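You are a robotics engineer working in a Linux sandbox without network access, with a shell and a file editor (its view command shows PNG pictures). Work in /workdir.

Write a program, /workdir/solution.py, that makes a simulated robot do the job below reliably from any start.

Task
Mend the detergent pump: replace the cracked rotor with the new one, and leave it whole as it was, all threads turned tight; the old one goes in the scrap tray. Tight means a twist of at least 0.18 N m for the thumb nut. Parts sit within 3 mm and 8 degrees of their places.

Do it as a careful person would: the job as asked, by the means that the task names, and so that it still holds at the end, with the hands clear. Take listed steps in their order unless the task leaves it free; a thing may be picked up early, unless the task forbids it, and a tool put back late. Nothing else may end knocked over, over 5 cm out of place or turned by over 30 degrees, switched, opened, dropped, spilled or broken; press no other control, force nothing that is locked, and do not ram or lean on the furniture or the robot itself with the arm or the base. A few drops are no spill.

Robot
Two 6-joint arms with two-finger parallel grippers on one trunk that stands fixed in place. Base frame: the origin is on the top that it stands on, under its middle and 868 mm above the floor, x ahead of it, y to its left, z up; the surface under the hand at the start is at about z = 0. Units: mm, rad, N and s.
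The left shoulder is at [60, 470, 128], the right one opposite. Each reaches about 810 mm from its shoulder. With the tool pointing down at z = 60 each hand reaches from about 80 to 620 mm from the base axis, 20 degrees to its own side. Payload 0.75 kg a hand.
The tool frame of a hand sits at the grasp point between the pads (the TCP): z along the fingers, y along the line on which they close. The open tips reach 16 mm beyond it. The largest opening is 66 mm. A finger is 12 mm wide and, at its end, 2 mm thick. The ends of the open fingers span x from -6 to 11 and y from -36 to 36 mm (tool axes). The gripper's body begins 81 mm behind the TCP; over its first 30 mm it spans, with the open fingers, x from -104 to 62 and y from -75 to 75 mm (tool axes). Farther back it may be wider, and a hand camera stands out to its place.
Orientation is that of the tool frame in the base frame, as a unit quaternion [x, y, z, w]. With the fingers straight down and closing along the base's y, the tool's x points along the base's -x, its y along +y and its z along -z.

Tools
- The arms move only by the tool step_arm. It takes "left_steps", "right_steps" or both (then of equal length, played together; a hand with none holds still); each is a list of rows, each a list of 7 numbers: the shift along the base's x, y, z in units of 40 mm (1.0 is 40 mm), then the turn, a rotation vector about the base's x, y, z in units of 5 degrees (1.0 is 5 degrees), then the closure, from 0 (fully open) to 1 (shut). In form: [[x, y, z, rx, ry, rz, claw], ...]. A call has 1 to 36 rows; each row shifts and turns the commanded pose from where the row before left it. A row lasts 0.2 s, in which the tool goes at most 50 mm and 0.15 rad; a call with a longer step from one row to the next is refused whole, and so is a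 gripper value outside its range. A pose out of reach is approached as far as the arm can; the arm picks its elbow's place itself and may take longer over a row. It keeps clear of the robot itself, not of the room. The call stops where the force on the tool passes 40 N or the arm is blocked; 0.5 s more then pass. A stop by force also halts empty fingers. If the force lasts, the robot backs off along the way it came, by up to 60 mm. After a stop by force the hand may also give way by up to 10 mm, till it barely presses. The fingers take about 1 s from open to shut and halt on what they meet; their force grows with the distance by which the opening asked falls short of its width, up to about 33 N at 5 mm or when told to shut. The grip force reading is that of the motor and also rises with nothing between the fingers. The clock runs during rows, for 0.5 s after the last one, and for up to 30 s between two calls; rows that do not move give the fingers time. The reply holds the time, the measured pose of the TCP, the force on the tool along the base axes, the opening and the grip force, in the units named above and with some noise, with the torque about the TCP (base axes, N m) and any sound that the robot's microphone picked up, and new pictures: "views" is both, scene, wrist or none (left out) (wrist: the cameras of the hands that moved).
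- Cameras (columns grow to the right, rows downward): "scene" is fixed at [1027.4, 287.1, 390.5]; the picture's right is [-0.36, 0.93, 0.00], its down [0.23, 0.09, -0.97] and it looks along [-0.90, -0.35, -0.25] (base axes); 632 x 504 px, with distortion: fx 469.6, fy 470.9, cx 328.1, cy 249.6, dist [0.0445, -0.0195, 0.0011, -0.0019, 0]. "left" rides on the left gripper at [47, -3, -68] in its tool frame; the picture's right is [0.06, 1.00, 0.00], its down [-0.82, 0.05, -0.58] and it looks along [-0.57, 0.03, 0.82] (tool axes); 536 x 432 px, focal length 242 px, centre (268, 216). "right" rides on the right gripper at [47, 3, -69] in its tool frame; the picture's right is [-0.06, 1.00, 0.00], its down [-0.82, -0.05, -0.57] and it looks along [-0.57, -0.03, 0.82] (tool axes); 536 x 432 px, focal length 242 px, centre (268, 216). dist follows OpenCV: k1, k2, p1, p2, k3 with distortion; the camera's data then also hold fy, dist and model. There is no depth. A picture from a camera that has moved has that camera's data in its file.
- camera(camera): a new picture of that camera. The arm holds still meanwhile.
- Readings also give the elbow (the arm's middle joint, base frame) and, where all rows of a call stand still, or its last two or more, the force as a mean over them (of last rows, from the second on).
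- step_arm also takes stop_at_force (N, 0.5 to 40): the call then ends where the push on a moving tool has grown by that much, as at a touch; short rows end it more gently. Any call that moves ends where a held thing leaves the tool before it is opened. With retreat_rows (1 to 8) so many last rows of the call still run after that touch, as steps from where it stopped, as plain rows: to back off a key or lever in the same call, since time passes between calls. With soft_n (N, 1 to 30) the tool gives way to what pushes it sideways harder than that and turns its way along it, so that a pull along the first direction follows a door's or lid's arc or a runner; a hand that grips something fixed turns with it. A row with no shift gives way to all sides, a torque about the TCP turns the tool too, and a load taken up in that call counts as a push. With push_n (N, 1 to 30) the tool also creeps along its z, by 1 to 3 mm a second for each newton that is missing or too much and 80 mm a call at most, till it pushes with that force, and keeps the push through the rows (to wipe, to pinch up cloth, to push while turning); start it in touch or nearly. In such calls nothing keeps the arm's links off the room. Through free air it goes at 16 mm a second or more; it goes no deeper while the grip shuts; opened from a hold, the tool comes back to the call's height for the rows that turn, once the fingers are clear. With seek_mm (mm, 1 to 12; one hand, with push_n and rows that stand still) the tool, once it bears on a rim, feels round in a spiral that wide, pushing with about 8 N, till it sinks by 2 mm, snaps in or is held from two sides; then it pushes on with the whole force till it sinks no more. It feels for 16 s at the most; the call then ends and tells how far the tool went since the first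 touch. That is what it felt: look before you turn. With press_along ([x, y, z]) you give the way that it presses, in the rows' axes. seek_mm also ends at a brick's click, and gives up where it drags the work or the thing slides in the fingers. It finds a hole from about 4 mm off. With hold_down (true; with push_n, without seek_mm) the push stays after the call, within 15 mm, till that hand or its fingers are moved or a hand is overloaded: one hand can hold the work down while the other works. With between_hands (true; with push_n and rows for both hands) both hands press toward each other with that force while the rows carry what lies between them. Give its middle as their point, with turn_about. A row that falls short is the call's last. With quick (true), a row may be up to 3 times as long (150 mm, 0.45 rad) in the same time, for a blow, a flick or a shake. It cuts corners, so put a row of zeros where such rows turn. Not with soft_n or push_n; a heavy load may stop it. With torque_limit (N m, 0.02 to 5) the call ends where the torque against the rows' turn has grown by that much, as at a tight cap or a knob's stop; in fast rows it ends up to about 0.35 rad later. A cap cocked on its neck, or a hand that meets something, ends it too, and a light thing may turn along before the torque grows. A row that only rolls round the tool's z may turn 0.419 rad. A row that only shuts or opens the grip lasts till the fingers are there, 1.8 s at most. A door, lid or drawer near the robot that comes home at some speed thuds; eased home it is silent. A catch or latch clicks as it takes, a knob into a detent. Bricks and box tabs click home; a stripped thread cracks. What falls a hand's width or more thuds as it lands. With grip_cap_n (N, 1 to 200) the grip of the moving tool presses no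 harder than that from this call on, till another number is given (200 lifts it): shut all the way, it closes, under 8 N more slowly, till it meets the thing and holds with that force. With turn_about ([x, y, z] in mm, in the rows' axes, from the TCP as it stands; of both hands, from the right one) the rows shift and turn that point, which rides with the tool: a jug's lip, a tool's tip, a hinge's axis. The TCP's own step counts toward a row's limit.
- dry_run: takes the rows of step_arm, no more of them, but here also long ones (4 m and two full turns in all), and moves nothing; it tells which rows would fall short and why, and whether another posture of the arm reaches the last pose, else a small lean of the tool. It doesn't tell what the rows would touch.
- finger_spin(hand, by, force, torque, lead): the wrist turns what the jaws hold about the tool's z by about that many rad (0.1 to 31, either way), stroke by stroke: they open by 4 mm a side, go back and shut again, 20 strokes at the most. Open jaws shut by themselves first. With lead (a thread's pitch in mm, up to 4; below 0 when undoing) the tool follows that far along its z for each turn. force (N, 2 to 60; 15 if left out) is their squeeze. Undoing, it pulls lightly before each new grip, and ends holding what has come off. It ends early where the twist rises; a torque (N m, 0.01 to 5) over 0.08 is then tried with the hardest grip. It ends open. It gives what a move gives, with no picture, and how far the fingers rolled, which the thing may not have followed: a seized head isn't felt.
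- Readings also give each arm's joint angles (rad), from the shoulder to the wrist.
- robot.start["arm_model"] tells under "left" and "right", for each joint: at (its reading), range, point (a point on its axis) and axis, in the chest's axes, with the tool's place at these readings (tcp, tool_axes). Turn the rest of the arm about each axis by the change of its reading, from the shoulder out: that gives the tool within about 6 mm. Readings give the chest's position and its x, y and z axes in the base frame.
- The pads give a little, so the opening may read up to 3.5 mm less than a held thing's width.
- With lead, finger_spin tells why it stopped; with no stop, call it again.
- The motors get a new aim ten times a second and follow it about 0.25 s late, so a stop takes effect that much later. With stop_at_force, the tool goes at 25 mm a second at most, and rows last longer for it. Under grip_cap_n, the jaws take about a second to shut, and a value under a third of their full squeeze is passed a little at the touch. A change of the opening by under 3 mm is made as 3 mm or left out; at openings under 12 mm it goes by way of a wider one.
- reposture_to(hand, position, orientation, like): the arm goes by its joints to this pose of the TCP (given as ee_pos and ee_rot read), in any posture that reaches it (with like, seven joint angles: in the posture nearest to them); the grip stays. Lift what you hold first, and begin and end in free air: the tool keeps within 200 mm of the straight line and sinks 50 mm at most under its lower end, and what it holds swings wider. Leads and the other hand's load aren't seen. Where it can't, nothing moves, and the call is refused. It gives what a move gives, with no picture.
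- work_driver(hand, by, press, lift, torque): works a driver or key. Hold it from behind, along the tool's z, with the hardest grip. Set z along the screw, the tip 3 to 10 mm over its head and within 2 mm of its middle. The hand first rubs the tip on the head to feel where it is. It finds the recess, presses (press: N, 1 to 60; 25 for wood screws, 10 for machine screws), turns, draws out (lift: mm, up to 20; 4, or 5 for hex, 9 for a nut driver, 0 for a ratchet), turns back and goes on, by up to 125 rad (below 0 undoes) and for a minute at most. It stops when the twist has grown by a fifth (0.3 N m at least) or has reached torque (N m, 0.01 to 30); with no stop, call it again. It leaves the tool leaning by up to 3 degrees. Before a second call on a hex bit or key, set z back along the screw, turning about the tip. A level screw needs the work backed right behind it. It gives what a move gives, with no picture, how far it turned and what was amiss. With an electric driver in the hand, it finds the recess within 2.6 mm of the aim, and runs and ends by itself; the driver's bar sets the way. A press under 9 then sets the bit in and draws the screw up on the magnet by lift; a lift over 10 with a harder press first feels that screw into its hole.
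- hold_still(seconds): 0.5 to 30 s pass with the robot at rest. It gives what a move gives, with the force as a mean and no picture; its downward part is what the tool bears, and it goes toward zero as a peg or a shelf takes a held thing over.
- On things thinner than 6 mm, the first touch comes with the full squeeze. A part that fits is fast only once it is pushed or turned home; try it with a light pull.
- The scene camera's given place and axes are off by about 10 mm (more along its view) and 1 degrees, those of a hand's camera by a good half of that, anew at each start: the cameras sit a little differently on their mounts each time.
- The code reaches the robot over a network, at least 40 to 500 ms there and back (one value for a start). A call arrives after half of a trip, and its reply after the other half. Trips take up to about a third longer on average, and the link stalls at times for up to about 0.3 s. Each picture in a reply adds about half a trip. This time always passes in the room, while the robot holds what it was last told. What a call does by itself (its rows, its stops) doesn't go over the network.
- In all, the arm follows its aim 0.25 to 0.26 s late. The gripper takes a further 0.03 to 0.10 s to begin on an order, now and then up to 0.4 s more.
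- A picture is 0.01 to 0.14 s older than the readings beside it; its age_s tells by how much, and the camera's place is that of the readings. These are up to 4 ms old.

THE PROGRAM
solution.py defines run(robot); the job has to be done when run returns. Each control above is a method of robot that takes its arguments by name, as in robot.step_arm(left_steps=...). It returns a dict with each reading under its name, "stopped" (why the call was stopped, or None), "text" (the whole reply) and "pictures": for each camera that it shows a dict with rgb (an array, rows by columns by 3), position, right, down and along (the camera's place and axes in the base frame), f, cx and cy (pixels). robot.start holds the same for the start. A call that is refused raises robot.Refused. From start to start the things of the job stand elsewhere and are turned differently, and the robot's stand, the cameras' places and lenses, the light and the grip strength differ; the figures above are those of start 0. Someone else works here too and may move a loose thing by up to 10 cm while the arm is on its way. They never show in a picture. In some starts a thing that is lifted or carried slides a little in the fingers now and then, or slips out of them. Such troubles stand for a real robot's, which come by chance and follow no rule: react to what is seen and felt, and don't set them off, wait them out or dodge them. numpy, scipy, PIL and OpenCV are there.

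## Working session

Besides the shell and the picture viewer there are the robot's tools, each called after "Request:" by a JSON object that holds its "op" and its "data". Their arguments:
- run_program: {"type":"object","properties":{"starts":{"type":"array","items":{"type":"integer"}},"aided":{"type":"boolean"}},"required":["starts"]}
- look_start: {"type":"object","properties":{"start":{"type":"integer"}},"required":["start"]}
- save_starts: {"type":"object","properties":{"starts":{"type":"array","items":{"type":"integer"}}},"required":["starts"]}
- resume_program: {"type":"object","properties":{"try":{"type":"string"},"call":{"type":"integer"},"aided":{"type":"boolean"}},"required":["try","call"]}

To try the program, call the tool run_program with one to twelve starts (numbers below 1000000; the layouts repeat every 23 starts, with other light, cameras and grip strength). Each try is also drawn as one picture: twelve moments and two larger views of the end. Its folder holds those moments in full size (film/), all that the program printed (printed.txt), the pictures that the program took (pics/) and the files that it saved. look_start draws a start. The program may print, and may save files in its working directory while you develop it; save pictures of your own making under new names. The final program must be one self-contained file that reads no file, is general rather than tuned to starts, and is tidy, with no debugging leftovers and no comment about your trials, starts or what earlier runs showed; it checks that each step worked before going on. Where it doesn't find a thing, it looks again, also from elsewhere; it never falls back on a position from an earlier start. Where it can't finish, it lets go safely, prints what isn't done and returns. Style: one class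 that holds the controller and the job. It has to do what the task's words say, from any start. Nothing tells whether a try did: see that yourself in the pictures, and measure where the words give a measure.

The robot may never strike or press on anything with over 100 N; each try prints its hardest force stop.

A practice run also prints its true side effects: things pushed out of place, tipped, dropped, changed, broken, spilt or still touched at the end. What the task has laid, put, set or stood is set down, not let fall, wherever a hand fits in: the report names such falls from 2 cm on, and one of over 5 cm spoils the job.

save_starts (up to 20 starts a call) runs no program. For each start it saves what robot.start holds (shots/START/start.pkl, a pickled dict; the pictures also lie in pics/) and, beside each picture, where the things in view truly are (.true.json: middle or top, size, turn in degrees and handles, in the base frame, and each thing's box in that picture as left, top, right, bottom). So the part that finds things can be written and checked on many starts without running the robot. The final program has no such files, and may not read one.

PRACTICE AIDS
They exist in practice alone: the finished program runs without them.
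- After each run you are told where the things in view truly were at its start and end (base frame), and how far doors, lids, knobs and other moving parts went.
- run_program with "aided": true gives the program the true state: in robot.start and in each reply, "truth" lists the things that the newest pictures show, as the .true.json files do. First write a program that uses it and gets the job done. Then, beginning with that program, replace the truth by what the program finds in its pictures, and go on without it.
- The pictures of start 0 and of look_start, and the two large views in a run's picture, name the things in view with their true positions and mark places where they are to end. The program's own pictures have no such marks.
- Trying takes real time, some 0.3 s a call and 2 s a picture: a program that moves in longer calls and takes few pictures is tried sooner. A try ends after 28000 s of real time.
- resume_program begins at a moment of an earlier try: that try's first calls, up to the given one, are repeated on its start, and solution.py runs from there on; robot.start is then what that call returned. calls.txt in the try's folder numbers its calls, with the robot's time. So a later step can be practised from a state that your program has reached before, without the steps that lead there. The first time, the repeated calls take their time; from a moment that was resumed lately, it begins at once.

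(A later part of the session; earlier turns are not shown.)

```bash
cd /workdir; ls; ls dev runs; wc -l dev/*.py; cat dev/build.py
```

```text
dev
pics
runs
shots
solution.py
start0
tab.py
dev:
a1.py
ba.pkl
base.py
build.py
dbg.py
e1.py
e2.py
e3.py
e4.py
e5.py
e6.py
eng.py
f1.py
f2.py
fing.py
g1.py
g2.py
g3.py
g4.py
g5.py
geo.py
h1.py
job.py
job_v1.py
job_v2.py
kin.py
kin_core.py
last.sh
m.png
mont.py
poses4.pkl
r1.py
r2.py
r3.py
r4.py
r5.py
r6.py
rep.py
shapes.py
sol.py
t1.py
t2.py
t3.py
v1.py
v2.py
v3.py
v4.py
v5.py
v6.py
v7.py
v8.py
v9.py
vis.py
vis_v1.py
vis_v2.py
zoom.py

runs:
002_start1
004_start4
005_start4
006_start4
007_start4
008_start4
009_start2
009_start23
009_start6
009_start9
010_start2
010_start4
010_start6
010_start9
011_start4
012_start2
012_start4
012_start6
012_start9
013_start13
013_start2
013_start4
013_start6
013_start7
013_start9
014_start10
014_start11
014_start13
014_start19
014_start2
014_start22
014_start4
014_start5
014_start7
014_start9
    15 dev/a1.py
    70 dev/base.py
    23 dev/build.py
    20 dev/dbg.py
    14 dev/e1.py
    13 dev/e2.py
    13 dev/e3.py
    26 dev/e4.py
    50 dev/e5.py
    22 dev/e6.py
    93 dev/eng.py
    46 dev/f1.py
    68 dev/f2.py
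    31 dev/fing.py
    12 dev/g1.py
    11 dev/g2.py
    24 dev/g3.py
    17 dev/g4.py
    11 dev/g5.py
    72 dev/geo.py
    42 dev/h1.py
  1189 dev/job.py
   851 dev/job_v1.py
   905 dev/job_v2.py
    28 dev/kin.py
    19 dev/kin_core.py
    19 dev/mont.py
    18 dev/r1.py
    10 dev/r2.py
    13 dev/r3.py
    13 dev/r4.py
    13 dev/r5.py
     7 dev/r6.py
    35 dev/rep.py
    40 dev/shapes.py
  1549 dev/sol.py
    12 dev/t1.py
    15 dev/t2.py
    13 dev/t3.py
     6 dev/v1.py
    10 dev/v2.py
     7 dev/v3.py
    26 dev/v4.py
    21 dev/v5.py
    11 dev/v6.py
    19 dev/v7.py
    11 dev/v8.py
    18 dev/v9.py
   362 dev/vis.py
   312 dev/vis_v1.py
   313 dev/vis_v2.py
    11 dev/zoom.py
  6569 total
"""build.py [final] | build.py resume RUN CALL [code-file]"""
import sys,re,pickle,base64
final=len(sys.argv)>1 and sys.argv[1]=='final'
out=[]
for l in (open('/workdir/dev/vis.py').read()+open('/workdir/dev/job.py').read()).split('\n'):
    if l.endswith('#D'):
        if not final: out.append(l)
    elif l.endswith('#R'):
        if final: out.append(l[:-2].rstrip())
    else: out.append(l)
s='\n'.join(out)
import os
if os.environ.get('DROP'): s=s.replace('DROP, MAX_DROPS, SEED = 0.0, 8, 0','DROP, MAX_DROPS, SEED = '+os.environ['DROP'])
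if final:
    s=re.sub(r'\n\n\n(    [#d])',r'\n\n\1',s)
else: open('/workdir/dev/sol.py','w').write(s)
if len(sys.argv)>1 and sys.argv[1]=='resume':
    snap=pickle.load(open(f'/workdir/runs/{sys.argv[2]}/log.pkl','rb'))['snaps'][int(sys.argv[3])]
    s=s.replace("RESUME = None","RESUME = "+repr(base64.b64encode(pickle.dumps(snap))))
    if len(sys.argv)>4:
        code=''.join('        '+l+'\n' for l in open(sys.argv[4]).read().split('\n'))
        s=s.replace("        job.work(getattr(job, 'step_index', 0))  #D\n",code)
open('/workdir/solution.py','w').write(s)
```

```bash
cd /workdir; cat dev/vis.py
```

```text
from contextlib import suppress
from itertools import product

import cv2
import numpy as np
from scipy.ndimage import gaussian_filter1d
from scipy.spatial.transform import Rotation


# ---------------------------------------------------------------- poses (4 x 4, mm)

def pose(position=(0, 0, 0), turn=(0, 0, 0)):
    frame = np.eye(4)
    frame[:3, :3] = cv2.Rodrigues(np.array(turn, float))[0]
    frame[:3, 3] = position
    return frame


def inverse(frame):
    return np.linalg.inv(frame)


def carried(frame, points):
    return np.asarray(points, float) @ frame[:3, :3].T + frame[:3, 3]


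def nudged(frame, change):
    """Shifts a frame and turns it about its own origin, both in the parent's axes."""
    moved = pose(frame[:3, 3] + change[:3], change[3:6])
    moved[:3, :3] = moved[:3, :3] @ frame[:3, :3]
    return moved


def gap(frame, base):
    """The change with which nudged() takes base to frame."""
    turn = Rotation.from_matrix(frame[:3, :3] @ base[:3, :3].T).as_rotvec()
    return np.r_[frame[:3, 3] - base[:3, 3], turn]


def raised(frame, height):
    return pose((0, 0, height)) @ frame


def heading(frame):
    """The yaw of a level thing or of a hand that points down."""
    return np.arctan2(-frame[0, 1], frame[1, 1])


def tilt(frame):
    """The angle by which a thing is off upright."""
    return np.arccos(np.clip(frame[2, 2], -1, 1))


def apart(frame, other):
    """The distance between two frames, seen from above."""
    return np.linalg.norm(frame[:2, 3] - other[:2, 3])


def wrapped(angle, period=2 * np.pi):
    return (angle + period / 2) % period - period / 2


def hand_at(position, yaw):
    return pose(position, (0, 0, yaw)) @ pose(turn=(0, np.pi, 0))


# ---------------------------------------------------------------- shapes
# A shape is a list of convex parts (points, colour channels), from back to front.
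# A part's outline is sought where its channels fall off outward; without channels it only hides.

def slab(size_x, size_y, corner, heights, centre=(0, 0)):
    angles = np.linspace(0, np.pi / 2, 11)
    arc = np.c_[np.cos(angles), np.sin(angles)] * corner + (size_x / 2 - corner, size_y / 2 - corner)
    ring = np.vstack([arc * signs for signs in ((1, 1), (1, -1), (-1, 1), (-1, -1))]) + centre
    return np.vstack([np.c_[ring, np.full(len(ring), z)] for z in heights])


def disc(radius, heights, centre=(0, 0)):
    return slab(2 * radius, 2 * radius, radius, heights, centre)


def rounded_box(size_x, size_y, height, edge):
    insets = [(edge * (1 - np.cos(a)), edge * (1 - np.sin(a))) for a in np.linspace(0, np.pi / 2, 5)]
    return np.vstack([slab(size_x - 2 * side, size_y - 2 * side, edge - side, (top, height - top))
                      for side, top in insets])


def finger_shape(opening):
    parts = []
    for side in (-1, 1):
        tip = np.array([(9.05, side * (opening / 2 + 0.1), 16), (-1.65, side * (opening / 2 + 0.1), 16)])
        back = np.array([(0.19, side * 0.47, -1), (-0.365, side * 0.097, -1)])
        parts.append((np.vstack([tip, tip + 26 * back]), ('finger',)))
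        parts.append((np.vstack([tip + 24 * back, tip + 62 * back]), ()))
    return parts


def rotor_shape(colour):
    return [(disc(6.1, (0.5, 10.2), (0, -16.05)), ('grey',)),
            (disc(6.1, (0.5, 10.2), (0, 16.05)), ('grey',)),
            (rounded_box(16.6, 28.4, 11.5, 0.8), (colour,)),
            (np.vstack([disc(7.05, (11.5, 27.3)), disc(6.4, (28,))]), (colour,))]


def placed(shape, position):
    return [(points + position, channels) for points, channels in shape]


def pump_shape(rotor, has_cover, nut_heights):
    parts = [(slab(24, 164, 1, (0, 3.1)), ('blue',)), (rounded_box(89.7, 119.7, 50.3, 4.2), ('blue',))]
    if not has_cover:
        parts.append((disc(27.85, (50.3, 63.7)), ('pale',)))
        parts += [(disc(6.85, (50.3, 64), (0, stud)), ('pale',)) for stud in STUDS.values()]
    parts += [(slab(30, 7, 1, (53, 60), (-28, side)), ()) for side in (-14, 14)]
    if has_cover:
        parts += placed(COVER_SHAPE, (0, 0, COVER_SEAT))
    if rotor:
        knob = disc(7.05, (NUT_SEAT if has_cover else 61.5, 77.3))
        parts.append((np.vstack([knob, disc(6.4, (78,))]), (THINGS[rotor]['colour'],)))
    else:
        parts.append((slab(7.45, 7.45, 0.7, (60.7,)), ('bright',)))
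    for nut, stud in STUDS.items():
        if nut in nut_heights:
            parts += placed(NUT_SHAPE[1:3], (0, stud, NUT_SEAT + nut_heights[nut]))
        else:
            parts += [(disc(3, (64, 80), (0, stud)), ()), (disc(2.1, (82.1,), (0, stud)), ('bright',))]
    return parts


STUDS = {'first nut': -42, 'second nut': 42}
ROTOR_SEAT, COVER_SEAT, NUT_SEAT, TRAY_FLOOR = 50, 64, 74, 4
NUT_SHAPE = [(disc(7.5, (0, 7)), ('dark',)),
             (np.vstack([disc(12.3, (7.5, 14.1)), disc(10.75, (16,))]), ('dark',)),
             (disc(3.37, (16,)), ('hole',)),
             (disc(3.37, (0,)), ('hole',))]
COVER_SHAPE = [(slab(56, 110, 12.4, (10,)), ('pale', 'misty'))]
TRAY_SHAPE = [(slab(100, 80, 7, (0, 25)), ('red',))]

# size: of the bounding box; colour: how its pixels are told; tilts: rough ways in which it may lie (rad);
# width: between the fingers; waist: the height above its foot at which the pads take it.
NUT = {'shape': NUT_SHAPE, 'size': (26, 26, 16), 'colour': 'black', 'width': 25, 'waist': 11,
       'tilts': ((0, 0), (0.9, 0), (1.57, 0), (2.3, 0), (3.14, 0))}
ROTOR = {'size': (17, 44, 28), 'width': 14, 'waist': 22,
         'tilts': ((0, 0), (0, 0.8), (0, 1.6), (0, 2.4), (0, 3.14), (0.8, 0), (1.6, 0), (2.4, 0))}
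THINGS = {
    'first nut': NUT,
    'second nut': NUT,
    'cover': {'shape': COVER_SHAPE, 'size': (56, 110, 10), 'colour': 'misty', 'width': 56, 'waist': 8.5,
              'tilts': ((0, 0), (0.5, 0), (1, 0), (0, 0.5), (0, 1))},
    'old rotor': {**ROTOR, 'shape': rotor_shape('orange'), 'colour': 'orange'},
    'new rotor': {**ROTOR, 'shape': rotor_shape('green'), 'colour': 'green'},
    'tray': {'shape': TRAY_SHAPE, 'size': (100, 80, 25), 'colour': 'red', 'tilts': ((0, 0),)},
}


def solid(name, frame):
    """Points on a thing's surface."""
    parts = [(slab(56, 110, 12.4, (0, 10)), ())] if name == 'cover' else THINGS[name]['shape']
    return carried(frame, np.vstack([points for points, _ in parts]))


def middle(name, frame):
    """A level frame at a thing's middle."""
    return pose(carried(frame, (0, 0, THINGS[name]['size'][2] / 2)))


# ---------------------------------------------------------------- pictures

def colour_gains(rgb):
    """The factors that make the bare table grey."""
    pixels = rgb[:200:4, ::4].reshape(-1, 3).astype(np.float32)
    plain = (pixels.min(1) > 0.65 * pixels.max(1)) & (pixels.min(1) > 70) & (pixels.max(1) < 245)
    if plain.sum() < 100:
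        return np.ones(3, np.float32)
    return 1 / np.median(pixels[plain] / pixels[plain].mean(1, keepdims=True), 0)


def make_view(picture, gains):
    """A picture's lens and its colour channels."""
    red, green, blue = cv2.split(picture['rgb'].astype(np.float32) * gains)
    grey = (red + green + blue) / 3
    return {'focal': picture['f'], 'centre': np.array([picture['cx'], picture['cy']]) - 0.5,
            'size': np.array(grey.shape[::-1]), 'hidden': [], 'rgb': cv2.GaussianBlur(cv2.merge([red, green, blue]), (0, 0), 1),
            'bright': grey, 'dark': -grey, 'hole': -grey, 'finger': -grey, 'grey': -green, 'blue': -red,
            'misty': 4 * np.minimum(cv2.GaussianBlur((green + blue) / 2 - red, (0, 0), 1.2), 14),
            'pale': red - blue, 'orange': green - blue, 'green': green - (red + blue) / 2, 'red': red - green,
            'blueness': (blue - red) / (blue + red + 20)}


def colour_mask(view, colour):
    red, green, blue = cv2.split(view['rgb'] + 10)
    most, least = view['rgb'].max(2) + 10, view['rgb'].min(2) + 10
    table = np.percentile(most[:200], 65)
    if colour == 'blue':
        return (blue > 1.5 * red) & (blue > 1.15 * green)
    if colour == 'green':
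        return (green > 1.22 * red) & (green > 1.15 * blue)
    if colour == 'red':
        return (red > 1.7 * green) & (green < 1.25 * blue)
    if colour == 'orange':
        return (red > 1.15 * green) & (green > 1.2 * blue)
    if colour == 'black':
        return (most < 0.52 * table) & (least > 0.75 * most)
    if colour == 'misty':
        red, green, blue = cv2.split(cv2.GaussianBlur(view['rgb'], (0, 0), 1.5) + 1)
        tinted = (green > 1.02 * red) & (blue > 1.02 * red) & (blue < 1.3 * red)
        over_tray = (red > 1.08 * green) & (red < 1.3 * green) & (blue > 0.97 * green)
        return (tinted | over_tray) & (most > 0.45 * table)
    smooth = cv2.GaussianBlur(view['bright'], (0, 0), 1.5)
    return (least > 0.8 * most) & (most > 0.4 * table) & (np.hypot(*np.gradient(smooth)) < 6)


def without(mask, polygons, margin):
    """A mask from which these polygons, widened by margin pixels, are wiped."""
    mask = mask.astype(np.uint8)
    for polygon in polygons:
        corners = np.clip(np.round(polygon), -5000, 5000).astype(np.int32)
        cv2.fillConvexPoly(mask, corners, 0)
        cv2.polylines(mask, [corners], True, 0, 2 * margin + 1)
    return mask


def blobs(view, colour, known=()):
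    """The pixels of each patch of a colour that is neither the hand nor a known thing."""
    mask = without(colour_mask(view, colour), view['hidden'] + list(known), 1)
    mask = cv2.morphologyEx(mask, cv2.MORPH_OPEN, np.ones((5, 5) if colour == 'misty' else (3, 3)))
    count, labels, stats, _ = cv2.connectedComponentsWithStats(mask)
    return [np.argwhere(labels == label)[:, ::-1] for label in range(1, count) if stats[label, cv2.CC_STAT_AREA] > 25]


def on_level(view, pixels, height):
    """Where the rays through these pixels meet a level plane."""
    rays = np.c_[(pixels - view['centre']) / view['focal'], np.ones(len(pixels))] @ view['camera'][:3, :3].T
    eye = view['camera'][:3, 3]
    return eye + rays * (height - eye[2]) / np.minimum(rays[:, 2:], -0.05)


def patch_of(view, pixels, height):
    """A blob laid on a level plane: a frame at its middle with y along it, its breadth and its length."""
    centre, sides, angle = cv2.minAreaRect(on_level(view, pixels, height)[:, :2].astype(np.float32))
    yaw = np.radians(angle) + (np.pi / 2 if sides[0] > sides[1] else 0)
    return pose((*centre, height), (0, 0, wrapped(yaw, np.pi))), min(sides), max(sides)


def project(view, points):
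    return view['centre'] + view['focal'] * points[:, :2] / np.maximum(points[:, 2:], 5)


def hull(pixels):
    """The indices of the convex hull, ordered so that outward() points out of it."""
    return cv2.convexHull(pixels.astype(np.float32), returnPoints=False)[:, 0]


def outward(polygon):
    sides = np.roll(polygon, -1, 0) - polygon
    lengths = np.linalg.norm(sides, axis=1) + 1e-9
    return np.c_[sides[:, 1], -sides[:, 0]] / lengths[:, None], lengths


def silhouettes(view, shape, frame):
    """The polygon of each part of a shape whose frame is given in the camera's."""
    pixels = [project(view, carried(frame, points)) for points, _ in shape]
    return [part[hull(part)] for part in pixels]


def covered(polygon, pixels, margin=1.5):
    normals, _ = outward(polygon)
    return (pixels @ normals.T - (polygon * normals).sum(1) < margin).all(1)


def outline(view, points, frame):
    """Samples along a part's outline: its own points, their pixels and their outward normals."""
    seen = carried(frame, points)
    order = hull(project(view, seen))
    normals, lengths = outward(project(view, seen[order]))
    ends = np.cumsum(lengths)
    count = int(np.clip(ends[-1] / 4, 12, 150))
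    along = (np.arange(count) + 0.5) * ends[-1] / count
    side = np.searchsorted(ends, along)
    first, second = points[order[side]], points[np.roll(order, -1)[side]]
    samples = second + (first - second) * ((ends[side] - along) / lengths[side])[:, None]
    seen = carried(frame, samples)
    pixels = project(view, seen)
    shown = (seen[:, 2] > 20) & (pixels > 3).all(1) & (pixels < view['size'] - 4).all(1)
    return samples[shown], pixels[shown], normals[side][shown]


def find_edges(view, channels, pixels, normals, reach):
    """The best edge within reach pixels along each normal, and whether there is one."""
    steps = np.arange(-reach - 3, reach + 3.01, 0.5)
    grid = (pixels[:, None] + normals[:, None] * steps[:, None]).astype(np.float32)

    def profile(name):
        return cv2.remap(view[name], grid[..., 0], grid[..., 1], cv2.INTER_LINEAR, None, cv2.BORDER_REPLICATE)

    fall = np.max([-2 * gaussian_filter1d(profile(name), 1.6, order=1) for name in channels], 0)
    inner = fall[:, 6:-6]
    peak = (inner >= fall[:, 5:-7]) & (inner > fall[:, 7:-5]) & (inner > 2.5)
    if channels == ('blue',):
        blueness = profile('blueness')
        peak &= (blueness[:, :-12] > 0.17) & (blueness[:, 12:] < 0.08)
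    if channels == ('finger',):
        peak &= profile('bright')[:, 12:] > 70
    merit = peak * np.sqrt(np.abs(inner)) * np.exp(-0.5 * (steps[6:-6] / reach) ** 2)
    best = merit.argmax(1) + 6
    before, top, after = (fall[np.arange(len(pixels)), best + k] for k in (-1, 0, 1))
    offset = steps[best] + 0.25 * np.clip((before - after) / np.minimum(before - 2 * top + after, -1e-6), -1, 1)
    return pixels + normals * offset[:, None], merit.max(1) > 0


def match_shape(view, shape, frame, reach):
    """Pairs the visible outline of a shape with edges in the picture: its points, the edges and their normals."""
    eye_height = inverse(frame)[2, 3]
    shape = [(points, channels) for points, channels in shape
             if channels != ('hole',) or (eye_height > points[0, 2]) == (points[0, 2] > 0)]
    polygons = silhouettes(view, shape, frame)
    pairs, visible = [np.zeros((0, 7))], 0
    for index, (points, channels) in enumerate(shape):
        if not channels:
            continue
        samples, pixels, normals = outline(view, points, frame)
        free = np.ones(len(pixels), bool)
        for polygon in view['hidden'] + [polygons[other] for other, part in enumerate(shape)
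                                         if other > index or (other < index and part[1] == channels)]:
            free &= ~covered(polygon, pixels)
        if free.any():
            edges, found = find_edges(view, channels, pixels[free], normals[free], reach)
            pairs.append(np.c_[samples[free], edges, normals[free]][found])
            visible += free.sum()
    return np.split(np.vstack(pairs), (3, 5), axis=1), visible


def misfit(view, frame, samples, edges, normals):
    """For each sample, how it moves across its edge as the frame is nudged, and how far it lies off it."""
    seen = carried(frame, samples)
    depth = np.maximum(seen[:, 2:], 5)
    slope = np.c_[normals, -(normals * seen[:, :2]).sum(1) / depth[:, 0]] * view['focal'] / depth
    return np.c_[slope, np.cross(seen - frame[:3, 3], slope)], ((project(view, seen) - edges) * normals).sum(1)


def fit_shape(views, shape, frames_of, prior, covariance, reaches, start=None):
    """Fits the numbers from which frames_of() makes a shape's frame in the camera's of each view.

    Returns them, their covariance, the number of outline samples that lie on edges, and their share.
    """
    numbers = np.array(prior if start is None else start, float)
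    weight = np.linalg.inv(covariance)
    for reach in reaches:
        frames = frames_of(numbers)
        chains = np.array([[gap(moved, frame) / 1e-4 for moved, frame in zip(frames_of(numbers + step), frames)]
                           for step in np.eye(len(numbers)) * 1e-4]).transpose(1, 2, 0)
        pairs, visible = zip(*(match_shape(view, shape, frame, reach) for view, frame in zip(views, frames)))
        for scale in reach / np.array([2, 3, 4, 5]):
            slopes, misses = zip(*(misfit(view, frame, *pair)
                                   for view, frame, pair in zip(views, frames_of(numbers), pairs)))
            jacobian = np.vstack([slope @ chain for slope, chain in zip(slopes, chains)])
            miss = np.concatenate(misses)
            trust = 1 / (1 + (miss / max(scale, 0.8)) ** 2) ** 2
            normal = jacobian.T @ (jacobian * trust[:, None]) + weight
            numbers = numbers - np.linalg.solve(normal, jacobian.T @ (trust * miss) + weight @ (numbers - prior))
    good = int((np.abs(miss) < 1.2).sum())
    return numbers, np.linalg.inv(normal), good, good / max(sum(visible), 1)
```

```bash
cd /workdir; sed -n 1,420p dev/job.py
```

```text
# ---------------------------------------------------------------- the hand and what is in its way

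FULL_OPENING = 66
LEANS = (-0.78, -0.55, -0.3, 0, 0.3, 0.5, 0.66)     # rad about the closing axis; below 0 the camera's side is down
FINGERTIPS = np.array([(x, 0, 16) for x in (-1.7, 9)])
BODY_POINTS = np.array([(x, y, -58) for x in (35, 60) for y in (-15, 0, 15)]
                       + [(x, y, -81) for x in np.linspace(-104, 62, 9) for y in np.linspace(-75, 75, 13)])


def finger_points(opening):
    """Points on the fingers, in the tool frame."""
    return np.array([(x, side * (opening / 2 + y), 16 - back) for back in (0, 6, 12, 18, 25, 33, 42, 54, 66, 80)
                     for x in np.linspace(-1.7 - 0.365 * back, 9 + 0.19 * back, 4)
                     for y in (0, 2 + 0.47 * min(back, 50)) for side in (-1, 1)])


def hold_on(name, turn=0.0, lean=0.0, shift=0.0):
    """A thing's frame in the tool's; without a turn the fingers close across the cover and along a rotor."""
    pads = pose((3 if lean or THINGS[name] is not NUT else 0, 0, 9), (0, np.pi + lean, 0))
    waist = pose((0, shift, THINGS[name]['waist']))
    return pads @ pose(turn=(0, 0, turn + (np.pi / 2 if name == 'cover' else 0))) @ inverse(waist)


def hold_by_faces(turn=0.0, lean=0.0):
    """A nut's frame in the tool's when the fingers close along its axis."""
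    return pose((3, 0, 9), (0, lean, 0)) @ pose(turn=(np.pi / 2 + turn, 0, 0)) @ pose((0, 0, -NUT['size'][2] / 2))


def span(name, hold):
    """How wide a thing is between the fingers."""
    return THINGS[name]['size'][2] if abs(hold[1, 2]) > 0.7 else THINGS[name]['width']


def opening_for(name, hold):
    return min(span(name, hold) + 17, FULL_OPENING)


def lean_of(up):
    """The hand's lean at which this direction of the tool frame points up."""
    return np.arctan2(up[0], -up[2])


def ways_to_hold(name, place):
    """The holds on a thing that lies at a place, each with a weight for what speaks against it."""
    up = place[2, :3]
    level = np.arctan2(-up[1], up[0]) if np.hypot(*up[:2]) > 0.15 else 0
    turns = (0, np.pi) if name == 'cover' else level + np.arange(12) * np.pi / 6
    ways = []
    for turn in turns:
        slope = hold_on(name, turn)[:3, :3] @ up
        leans = [wrapped(lean_of(slope) - lean) for lean in LEANS] + [0] * int(LEANS[0] < lean_of(slope) < LEANS[-1])
        askew = abs(np.sin(turn)) if 'rotor' in name else 0
        for lean in set(np.round(leans, 2)):
            against = 5 * (abs(lean) > 0.05) + 12 * abs(lean) + 6 * askew + 10 * abs(slope[1])
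            if abs(slope[1]) < 0.7 and (name != 'cover' or abs(lean) < 0.7):
                ways += [(against + 0.15 * abs(shift), hold_on(name, turn, lean, shift))
                         for shift in ((0, -14, 14, -28, 28) if name == 'cover' else (0,))]
    if THINGS[name] is NUT and abs(up[2]) < 0.4:
        ways += [(25 + 5 * abs(lean), hold_by_faces(turn, lean_of(hold_by_faces(turn)[:3, :3] @ up) - lean))
                 for turn in (0, np.pi) for lean in LEANS]
    floor = solid(name, place)[:, 2].min() + 1.2
    for against, hold in sorted(ways, key=lambda way: way[0]):
        too_low = max(0, floor - carried(place @ inverse(hold), FINGERTIPS)[:, 2].min())
        hold = hold @ pose(-too_low * up)
        if 'rotor' not in name or clearance(finger_points(20), [(hold, (17, 44, 11.5))]) > 0.5:
            yield against, hold


def footprint(name, margin=0):
    """A grid over a thing's foot, in its own frame."""
    reach_x, reach_y = np.array(THINGS[name]['size'][:2]) / 2 + margin
    return np.array([(x, y, 0) for x in np.linspace(-reach_x, reach_x, 9) for y in np.linspace(-reach_y, reach_y, 13)])


def clearance(points, boxes):
    """The least distance from the points to boxes, each a frame at its foot and a size."""
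    least = np.inf
    for frame, size in boxes:
        local = (points - frame[:3, 3]) @ frame[:3, :3] - (0, 0, size[2] / 2)
        beyond = np.abs(local) - np.array(size) / 2
        least = min(least, (np.linalg.norm(np.maximum(beyond, 0), axis=1) + np.minimum(beyond.max(1), 0)).min())
    return least


def boxes_of(name, place):
    if name != 'tray':
        return [(place, THINGS[name]['size'])]
    return [box for side in (-1, 1) for box in ((place @ pose((48 * side, 0, 0)), (4, 80, 25)),
                                                (place @ pose((0, 38 * side, 0)), (100, 4, 25)))]


# ---------------------------------------------------------------- the arm and the job

JOINTS = [0, 1, 3, 4, 5, 6]                                     # the places of the six joints in a reading
DEAD_BAND = np.array([6.5, 8.5, 7.5, 3.5, 3.5, 6]) / 1000       # rad by which friction holds each joint back
STIFFNESS = np.array([5, 5, 5, 1, 1, 1])                        # of the joints, relative
ROLL_RANGE = 2.85                                               # rad to either side for the last joint
CRUISE = 105                                                    # mm: nothing on or near the pump is as high
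TRUNK_ROOM = 175                                                # mm from the trunk's axis at which the hand can roll
PITCH = 1.0                                                     # mm, of the studs' thread
TIGHT, WELL_TIGHT = 0.25, 0.34                                  # N m beyond the wrist's friction
TRIES = 7
LOOKOUTS = ((250, -45), (440, -60), (330, -85), (420, -25), (250, -5), (160, -65), (460, -85))   # mm, degrees
SURVEY_VIEWS = ((0, 0, 35, 190), (0, -10, 90, 200), (0, -10, -90, 200), (2, 10, 0, 160), (-2, 10, 0, 160))

# What the filter holds: the error of the hand's readings (a part that varies with the pose, and a constant one),
# the error of the camera's mount, and the pump's place.
LOCAL, CONSTANT, MOUNT, PUMP = slice(0, 6), slice(6, 12), slice(12, 18), slice(18, 21)
LOCAL_SIGMA = np.array([0.9, 0.9, 0.9, 0.003, 0.003, 0.003])


def spread(*sigmas):
    return np.diag(np.square(np.array(sigmas, float)))


def hand_error(state):
    return state[LOCAL] + state[CONSTANT]


class PumpRepair:
    """Changes the pump's rotor with the left arm and its camera. A step that fails raises RuntimeError."""

    def __init__(self, robot):
        self.robot = robot
        self.reading = robot.start
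        model = robot.start['arm_model']['left']
        chest = np.array(robot.start['chest position'])
        self.model_angles = np.array(model['at'])[JOINTS]
        self.pivots = np.array(model['point'])[JOINTS] + chest
        self.axes = np.array(model['axis'])[JOINTS]
        self.axes /= np.linalg.norm(self.axes, axis=1, keepdims=True)
        self.ranges = np.array(model['range'])[JOINTS]
        self.model_tool = pose(model['tcp'] + chest, Rotation.from_matrix(np.transpose(model['tool_axes'])).as_rotvec())
        self.shoulder = pose((*self.pivots[0, :2], 0))
        self.joints = np.array(robot.start['left_joint angles'])[JOINTS]
        read = self.read_pose()
        self.joints = self.solve(read)
        self.command = self.solve(hand_at(read[:3, 3], heading(read)))
        self.lag = self.command - self.joints       # the command less the place where a joint rests, mid-band
        self.rest = self.command.copy()             # the command that holds the present goal
        self.claw = 0.0

        picture = robot.start['pictures']['left']
        axes = np.c_[picture['right'], picture['down'], picture['along']]
        self.given_mount = inverse(read) @ pose(picture['position'], Rotation.from_matrix(axes).as_rotvec())
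        self.gains = None
        self.last_look = read
        self.forget()

        self.rotor, self.has_cover = 'old rotor', True
        self.nuts_on = {nut: 0.0 for nut in STUDS}  # how far each nut on the pump stands above its seat
        self.loose = {}                             # where each thing that lies about was last seen
        self.held = self.hold = None                # the thing in the hand, and its frame in the tool's
        self.lost = None                            # a thing that has to be sought before the work goes on
        self.idle_twists = []                       # what the wrist reads while it turns a free nut on
        self.log, self.snaps = [], {}  #D
        self.rng, self.drop_at, self.drops = np.random.default_rng(int(abs(sum(robot.start['left_ee_pos'])) * 10) + SEED), None, 0  #D

    def note(self, *words):  #D
        fmt = lambda w: np.array2string(np.asarray(w, float), precision=2, suppress_small=True, max_line_width=300) if isinstance(w, (np.ndarray, float, np.floating)) else str(w).replace('np.float64', '')  #D
        with open('notes.txt', 'a') as f:  #D
            f.write(f"{len(self.log):4d} {self.reading['t']:6.1f} " + ' '.join(fmt(w) for w in words) + '\n')  #D
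    def show(self, frame):  #D
        local = inverse(self.pump()) @ frame  #D
        up = local[:3, 2] * np.sign(local[2, 2] + 1e-9)  #D
        return np.r_[local[:3, 3], np.degrees([-up[1], up[0], heading(local)])]  #D
    def snap(self):  #D
        import copy  #D
        self.snaps.setdefault(len(self.log), copy.deepcopy({k: v for k, v in self.__dict__.items() if k not in ('robot', 'reading', 'log', 'snaps')}))  #D
    def arm_drop(self):  #D
        self.drop_at = self.reading['t'] + self.rng.uniform(1, 7.5) if self.rng.random() < DROP and self.drops < MAX_DROPS else None  #D
    def truly(self, name):  #D
        key = {'cover': 'pump cover', 'old rotor': 'cracked rotor', 'tray': 'scrap tray'}.get(name, 'thumb nut' if 'nut' in name else name)  #D
        return [(t['centre'], t['yaw'], t['tilt']) for t in self.reading.get('truth') or [] if t['name'] == key and 'centre' in t]  #D

    # ------------------------------------------------------------ kinematics

    def read_pose(self):
        return pose(self.reading['left_ee_pos'], Rotation.from_quat(self.reading['left_ee_rot']).as_rotvec())

    def forward(self, joints):
        """The tool's frame at these joint angles, and the Jacobian."""
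        frame, axes, pivots = np.eye(4), [], []
        for axis, pivot, angle in zip(self.axes, self.pivots, joints - self.model_angles):
            axes.append(frame[:3, :3] @ axis)
            pivots.append(carried(frame, pivot))
            frame = frame @ pose(pivot, axis * angle) @ pose(-pivot)
        frame = frame @ self.model_tool
        return frame, np.c_[np.cross(axes, frame[:3, 3] - np.array(pivots)), axes].T

    def solve(self, target):
        """The joint angles at which the tool is read at the target."""
        joints = self.joints.copy()
        for _ in range(30):
            frame, jacobian = self.forward(joints)
            twist = (inverse(frame) @ target)[:2, 0]
            if abs(np.arctan2(twist[1], twist[0])) > 0.5:
                joints[5] += np.arctan2(twist[1], twist[0]) * np.sign(jacobian[3:, 5] @ frame[:3, 2])
                continue
            step = np.linalg.lstsq(jacobian, gap(target, frame), rcond=None)[0]
            joints += step / max(1, np.abs(step).max() / 0.3)
            if np.abs(step).max() < 1e-4:
                joints[5] = wrapped(joints[5])
                return joints
        raise RuntimeError('a place is out of reach')

    def hand(self):
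        """Where the hand truly is."""
        return nudged(self.read_pose(), hand_error(self.state))

    def mount(self):
        return nudged(self.given_mount, self.state[MOUNT])

    def pump(self, y=0, z=0):
        """The pump's frame, or one that lies so far along it and above the table."""
        x_pump, y_pump, yaw = self.state[PUMP]
        return pose((x_pump, y_pump, 0), (0, 0, yaw)) @ pose((0, y, z))

    def joints_for(self, target):
        return self.solve(nudged(target, -hand_error(self.state)))

    def bearing(self, frame):
        """The direction in which a frame lies from the shoulder."""
        away = frame[:2, 3] - self.shoulder[:2, 3]
        return np.arctan2(away[1], away[0])

    def outward(self, frame, distance):
        direction = self.bearing(frame)
        return pose((distance * np.cos(direction), distance * np.sin(direction), 0)) @ frame

    def reaches(self, target, roll_range=np.inf):
        """Whether the arm gets to the target with some reach and turn to spare."""
        try:
            joints = self.joints_for(self.outward(target, 15))
        except RuntimeError:
            return False
        inside = (joints > self.ranges[:, 0] + 0.1) & (joints < self.ranges[:, 1] - 0.1)
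        return bool(inside[:5].all() and abs(joints[5]) < roll_range)

    def within_reach(self, target):
        """The target, or if the arm can't get there, the nearest pose on the way to the middle of its reach."""
        way = 400 - apart(target, self.shoulder)
        for distance in np.arange(0, abs(way), 15) * np.sign(way):
            if self.reaches(self.outward(target, distance)):
                return self.outward(target, distance)
        return self.outward(target, way)

    def rolled(self, target, roll):
        """The target, turned about the tool's z till the last joint stands at roll."""
        return target @ pose(turn=(0, 0, self.joints_for(target)[5] - roll))

    def pressing(self, depth):
        """The change of the command that presses straight down, as a sinking by depth mm would."""
        lever = self.forward(self.joints)[1][2]
        return -depth * lever / STIFFNESS / (lever @ (lever / STIFFNESS))

    # ------------------------------------------------------------ motion

    def play(self, rows, **options):
        """Runs rows of shifts (mm) and turns (rad); tells whether no torque limit ended them."""
        rows = [[float(value) for value in (*row[:3] / 40, *np.degrees(row[3:]) / 5, self.claw)] for row in rows]
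        for first in range(0, len(rows), 36):
            self.snap()  #D
            dropping = self.held and self.held not in self.nuts_on and self.drop_at and (self.drop_at - self.reading['t']) / 0.2 < min(len(rows), 28)  #D
            if dropping:  #D
                k = max(int((self.drop_at - self.reading['t']) / 0.2), 0)  #D
                rows = (rows + [[0.0] * 7 for _ in range(3)])[:k + 3] + [[0.0] * 6 + [1.0] for _ in range(2)]  #D
                for r in rows[k:k + 3]: r[6] = max(1 - (self.reading['left_width'] + 9) / 66, 0)  #D
                self.drop_at, self.drops = None, self.drops + 1  #D
            self.reading = self.robot.step_arm(left_steps=rows[first:first + 36], **options)
            entry = {k: v for k, v in self.reading.items() if k not in ('pictures', 'text', 'truth')}  #D
            entry.update(extra=[l for l in self.reading['text'].split('\n') if not l.startswith(('t:', 'left', 'right_', 'chest', 'stops so far'))], rows=len(rows), options=options, truth=self.reading.get('truth'))  #D
            self.log.append(entry)  #D
            if entry['extra'] or entry['stopped']: self.note('   !!', entry['extra'])  #D
            if dropping:  #D
                self.note('DROP', self.held, self.show(self.hand()))  #D
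                if not self.reading['stopped']:  #D
                    frame = self.forward(self.command)[0]  #D
                    for r in rows: frame = nudged(frame, np.r_[np.array(r[:3]) * 40, np.radians(np.array(r[3:6]) * 5)])  #D
                    self.joints = self.solve(self.read_pose()); self.command = self.rest = self.solve(frame)  #D
                    raise RuntimeError('dropped')  #D
            self.joints = self.solve(self.read_pose())
            stop = self.reading['stopped']
            if stop:
                self.command = self.rest = self.joints + self.lag
                if 'torque grew' not in stop:
                    raise RuntimeError('the arm was stopped: ' + stop)
                return False
        return True

    def drive(self, command, pace=30, **options):
        """Takes the commanded pose to that of these joint angles: a large roll first, then a straight line."""
        start, roll = self.forward(self.command)[0], command[5] - self.command[5]
        spins = int(np.ceil(abs(roll) / 0.41)) if abs(roll) > 0.3 else 0
        rows = [np.r_[0, 0, 0, -start[:3, 2] * roll / spins] for _ in range(spins)]
        way = gap(self.forward(command)[0], start @ pose(turn=(0, 0, -roll if spins else 0)))
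        count = int(np.ceil(max(np.linalg.norm(way[:3]) / pace, np.linalg.norm(way[3:]) / 0.14, 1)))
        self.play(rows + [way / count] * count, **options)
        self.command = command
        self.check_width()

    def follow(self, frames, **options):
        """Takes the commanded pose through these frames, one to a row; tells whether it got to their end."""
        frames = [self.forward(self.command)[0]] + frames
        through = self.play([gap(after, before) for before, after in zip(frames, frames[1:])], **options)
        if through:
            self.command = self.rest = self.solve(frames[-1])
        self.check_width()
        return through

    def move(self, target, tolerance=8.0, pace=30, tries=6):
        """Brings the hand to the target, making up for the joints' friction and learning how they sag."""
        goal = self.joints_for(target)
        for _ in range(tries):
            need = goal - self.joints
            way = np.sign(need) * (np.abs(need) > 0.0008)
            self.rest = goal + self.lag
            self.drive(self.rest + way * DEAD_BAND, pace)
            miss = gap(self.hand(), target)
            distance = np.linalg.norm(miss[:3])
            self.note('      move', self.show(target), 'miss', miss[:3], np.degrees(miss[3:]), 'lag', self.lag * 1000, 'F', self.reading['left_contact_force'])  #D
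            if distance > 3 and miss[:3] @ self.reading['left_contact_force'] > 15 * distance:
                self.rest = self.joints + self.lag
                raise RuntimeError('the hand met something')
            self.lag += 0.6 * np.abs(way) * np.clip(goal - self.joints, -0.015, 0.015)
            if np.linalg.norm(miss * (1, 1, 0.5, 30, 30, 15)) < tolerance:
                break
        self.rest = goal + self.lag
        if distance > tolerance + 12:
            raise RuntimeError('the hand did not get to its place')

    def touch(self, target, depth=0.0, pace=4):
        """Goes to the target where something may be in the way, and presses on; returns the height left over."""
        goal = self.joints_for(target)
        need = goal - self.joints
        self.rest = goal + self.lag + self.pressing(depth)
        self.drive(self.rest + np.clip(need / 0.004, -1, 1) * DEAD_BAND, pace)
        miss = gap(self.hand(), target)
        self.note('    touch', self.show(target), depth, 'miss', miss[:3], np.degrees(miss[3:]), 'F', self.reading['left_contact_force'])  #D
        return miss[2]

    def wiggle(self, target, depth, size):
        """Presses toward the target while circling sideways, out to size mm and back; returns the height left."""
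        goal = self.joints_for(target) + self.lag + self.pressing(depth)
        sideways = np.linalg.inv(self.forward(goal)[1])[:, :2]
        path = []
        for step, radius in enumerate(np.interp(np.arange(19), (0, 5, 11, 18), (0.3, 1, 1, 0))):
            change = sideways @ (np.cos(1.2 * step), np.sin(1.2 * step))
            path.append(goal + radius * (change * size + np.clip(change / 0.002, -1, 1) * DEAD_BAND))
        self.follow([self.forward(joints)[0] for joints in path])
        miss = gap(self.hand(), target)
        self.note('    wiggle', depth, size, 'miss', miss[:3], np.degrees(miss[3:]), 'F', self.reading['left_contact_force'])  #D
        return miss[2]

    def set_fingers(self, opening, force=200):
        claw = 1 - opening / FULL_OPENING
        if claw != self.claw or not opening:
            self.claw = claw
            self.drive(self.rest, grip_cap_n=force)
            self.drive(self.rest)
            self.note('    fingers', opening, '->', self.reading['left_width'], self.reading['left_finger_force'])  #D

    def rise(self, height):
        if height > 3:
            self.move(self.within_reach(raised(self.hand(), height)), tolerance=10, pace=20)

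    def cruise_level(self, frame):
        """The height at which a hand that is turned like this frame, and what it holds, clear everything."""
        points = np.vstack([FINGERTIPS] + ([solid(self.held, self.hold)] if self.held else []))
        return CRUISE - (points @ frame[2, :3]).min()

    def travel(self, target, tolerance=8.0):
        """Goes to the target over the top of the pump, unless it is close by.

        Large rolls are made away from the trunk, and with a part in the hand over the table rather than the pump.
        """
        level = max(self.cruise_level(self.hand()), self.cruise_level(target))
        way = gap(target, self.hand())
        pace = 22 if self.held else 35
        if np.linalg.norm(way[:2]) > 12 or np.linalg.norm(way[3:]) > 0.25:
            self.rise(level - self.hand()[2, 3])
            above = self.within_reach(raised(target, level - target[2, 3])) if target[2, 3] < level else target
            if abs(self.joints_for(target)[5] - self.joints[5]) > 0.3:
                from_trunk = apart(self.hand(), pose())
                if self.held and apart(self.hand(), self.pump()) < 50 and apart(above, pose()) > TRUNK_ROOM:
                    self.move(self.rolled(above, self.joints[5]), 15, pace)
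                elif from_trunk < TRUNK_ROOM:
                    away = self.hand()[:2, 3] * (TRUNK_ROOM / from_trunk - 1)
                    self.move(self.within_reach(pose((*away, 0)) @ self.hand()), 15, pace)
            if above is not target:
                self.move(above, pace=pace)
        self.move(target, tolerance, pace)

    # ------------------------------------------------------------ seeing

    def forget(self):
        """Starts the filter afresh."""
        self.state = np.zeros(21)
        self.doubt = spread(*LOCAL_SIGMA, 0.1, 0.1, 3, *[0.06] * 3, 7, 7, 9, *[0.012] * 3, 50, 50, 1)
        self.camera_known = self.pump_known = False

    def look(self, reaches=(8, 5, 3, 2)):
        """A picture from the hand's camera; the held thing and the pump in it update their estimates."""
        self.drive(self.rest, views='wrist')
        picture = self.reading['pictures']['left']
        if self.gains is None:
            self.gains = colour_gains(picture['rgb'])
        view = make_view(picture, self.gains)
        fingers = finger_shape(self.reading['left_width'])
        if not self.camera_known:
            self.calibrate_camera(view, fingers)
        view['hidden'] = silhouettes(view, fingers, inverse(self.mount()))
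        self.log[-1].update(held=self.held, hold=self.hold, state=self.state.copy(), doubt=self.doubt.copy(), flags=(self.rotor, self.has_cover, dict(self.nuts_on)), loose=dict(self.loose))  #D
        if self.held:
            self.measure_hold(view)
        way = gap(self.read_pose(), self.last_look)
        kept = 0.95 * np.exp(-np.linalg.norm(way * (1, 1, 1, 20, 20, 20)) / 120)
        self.state[LOCAL] *= kept
```

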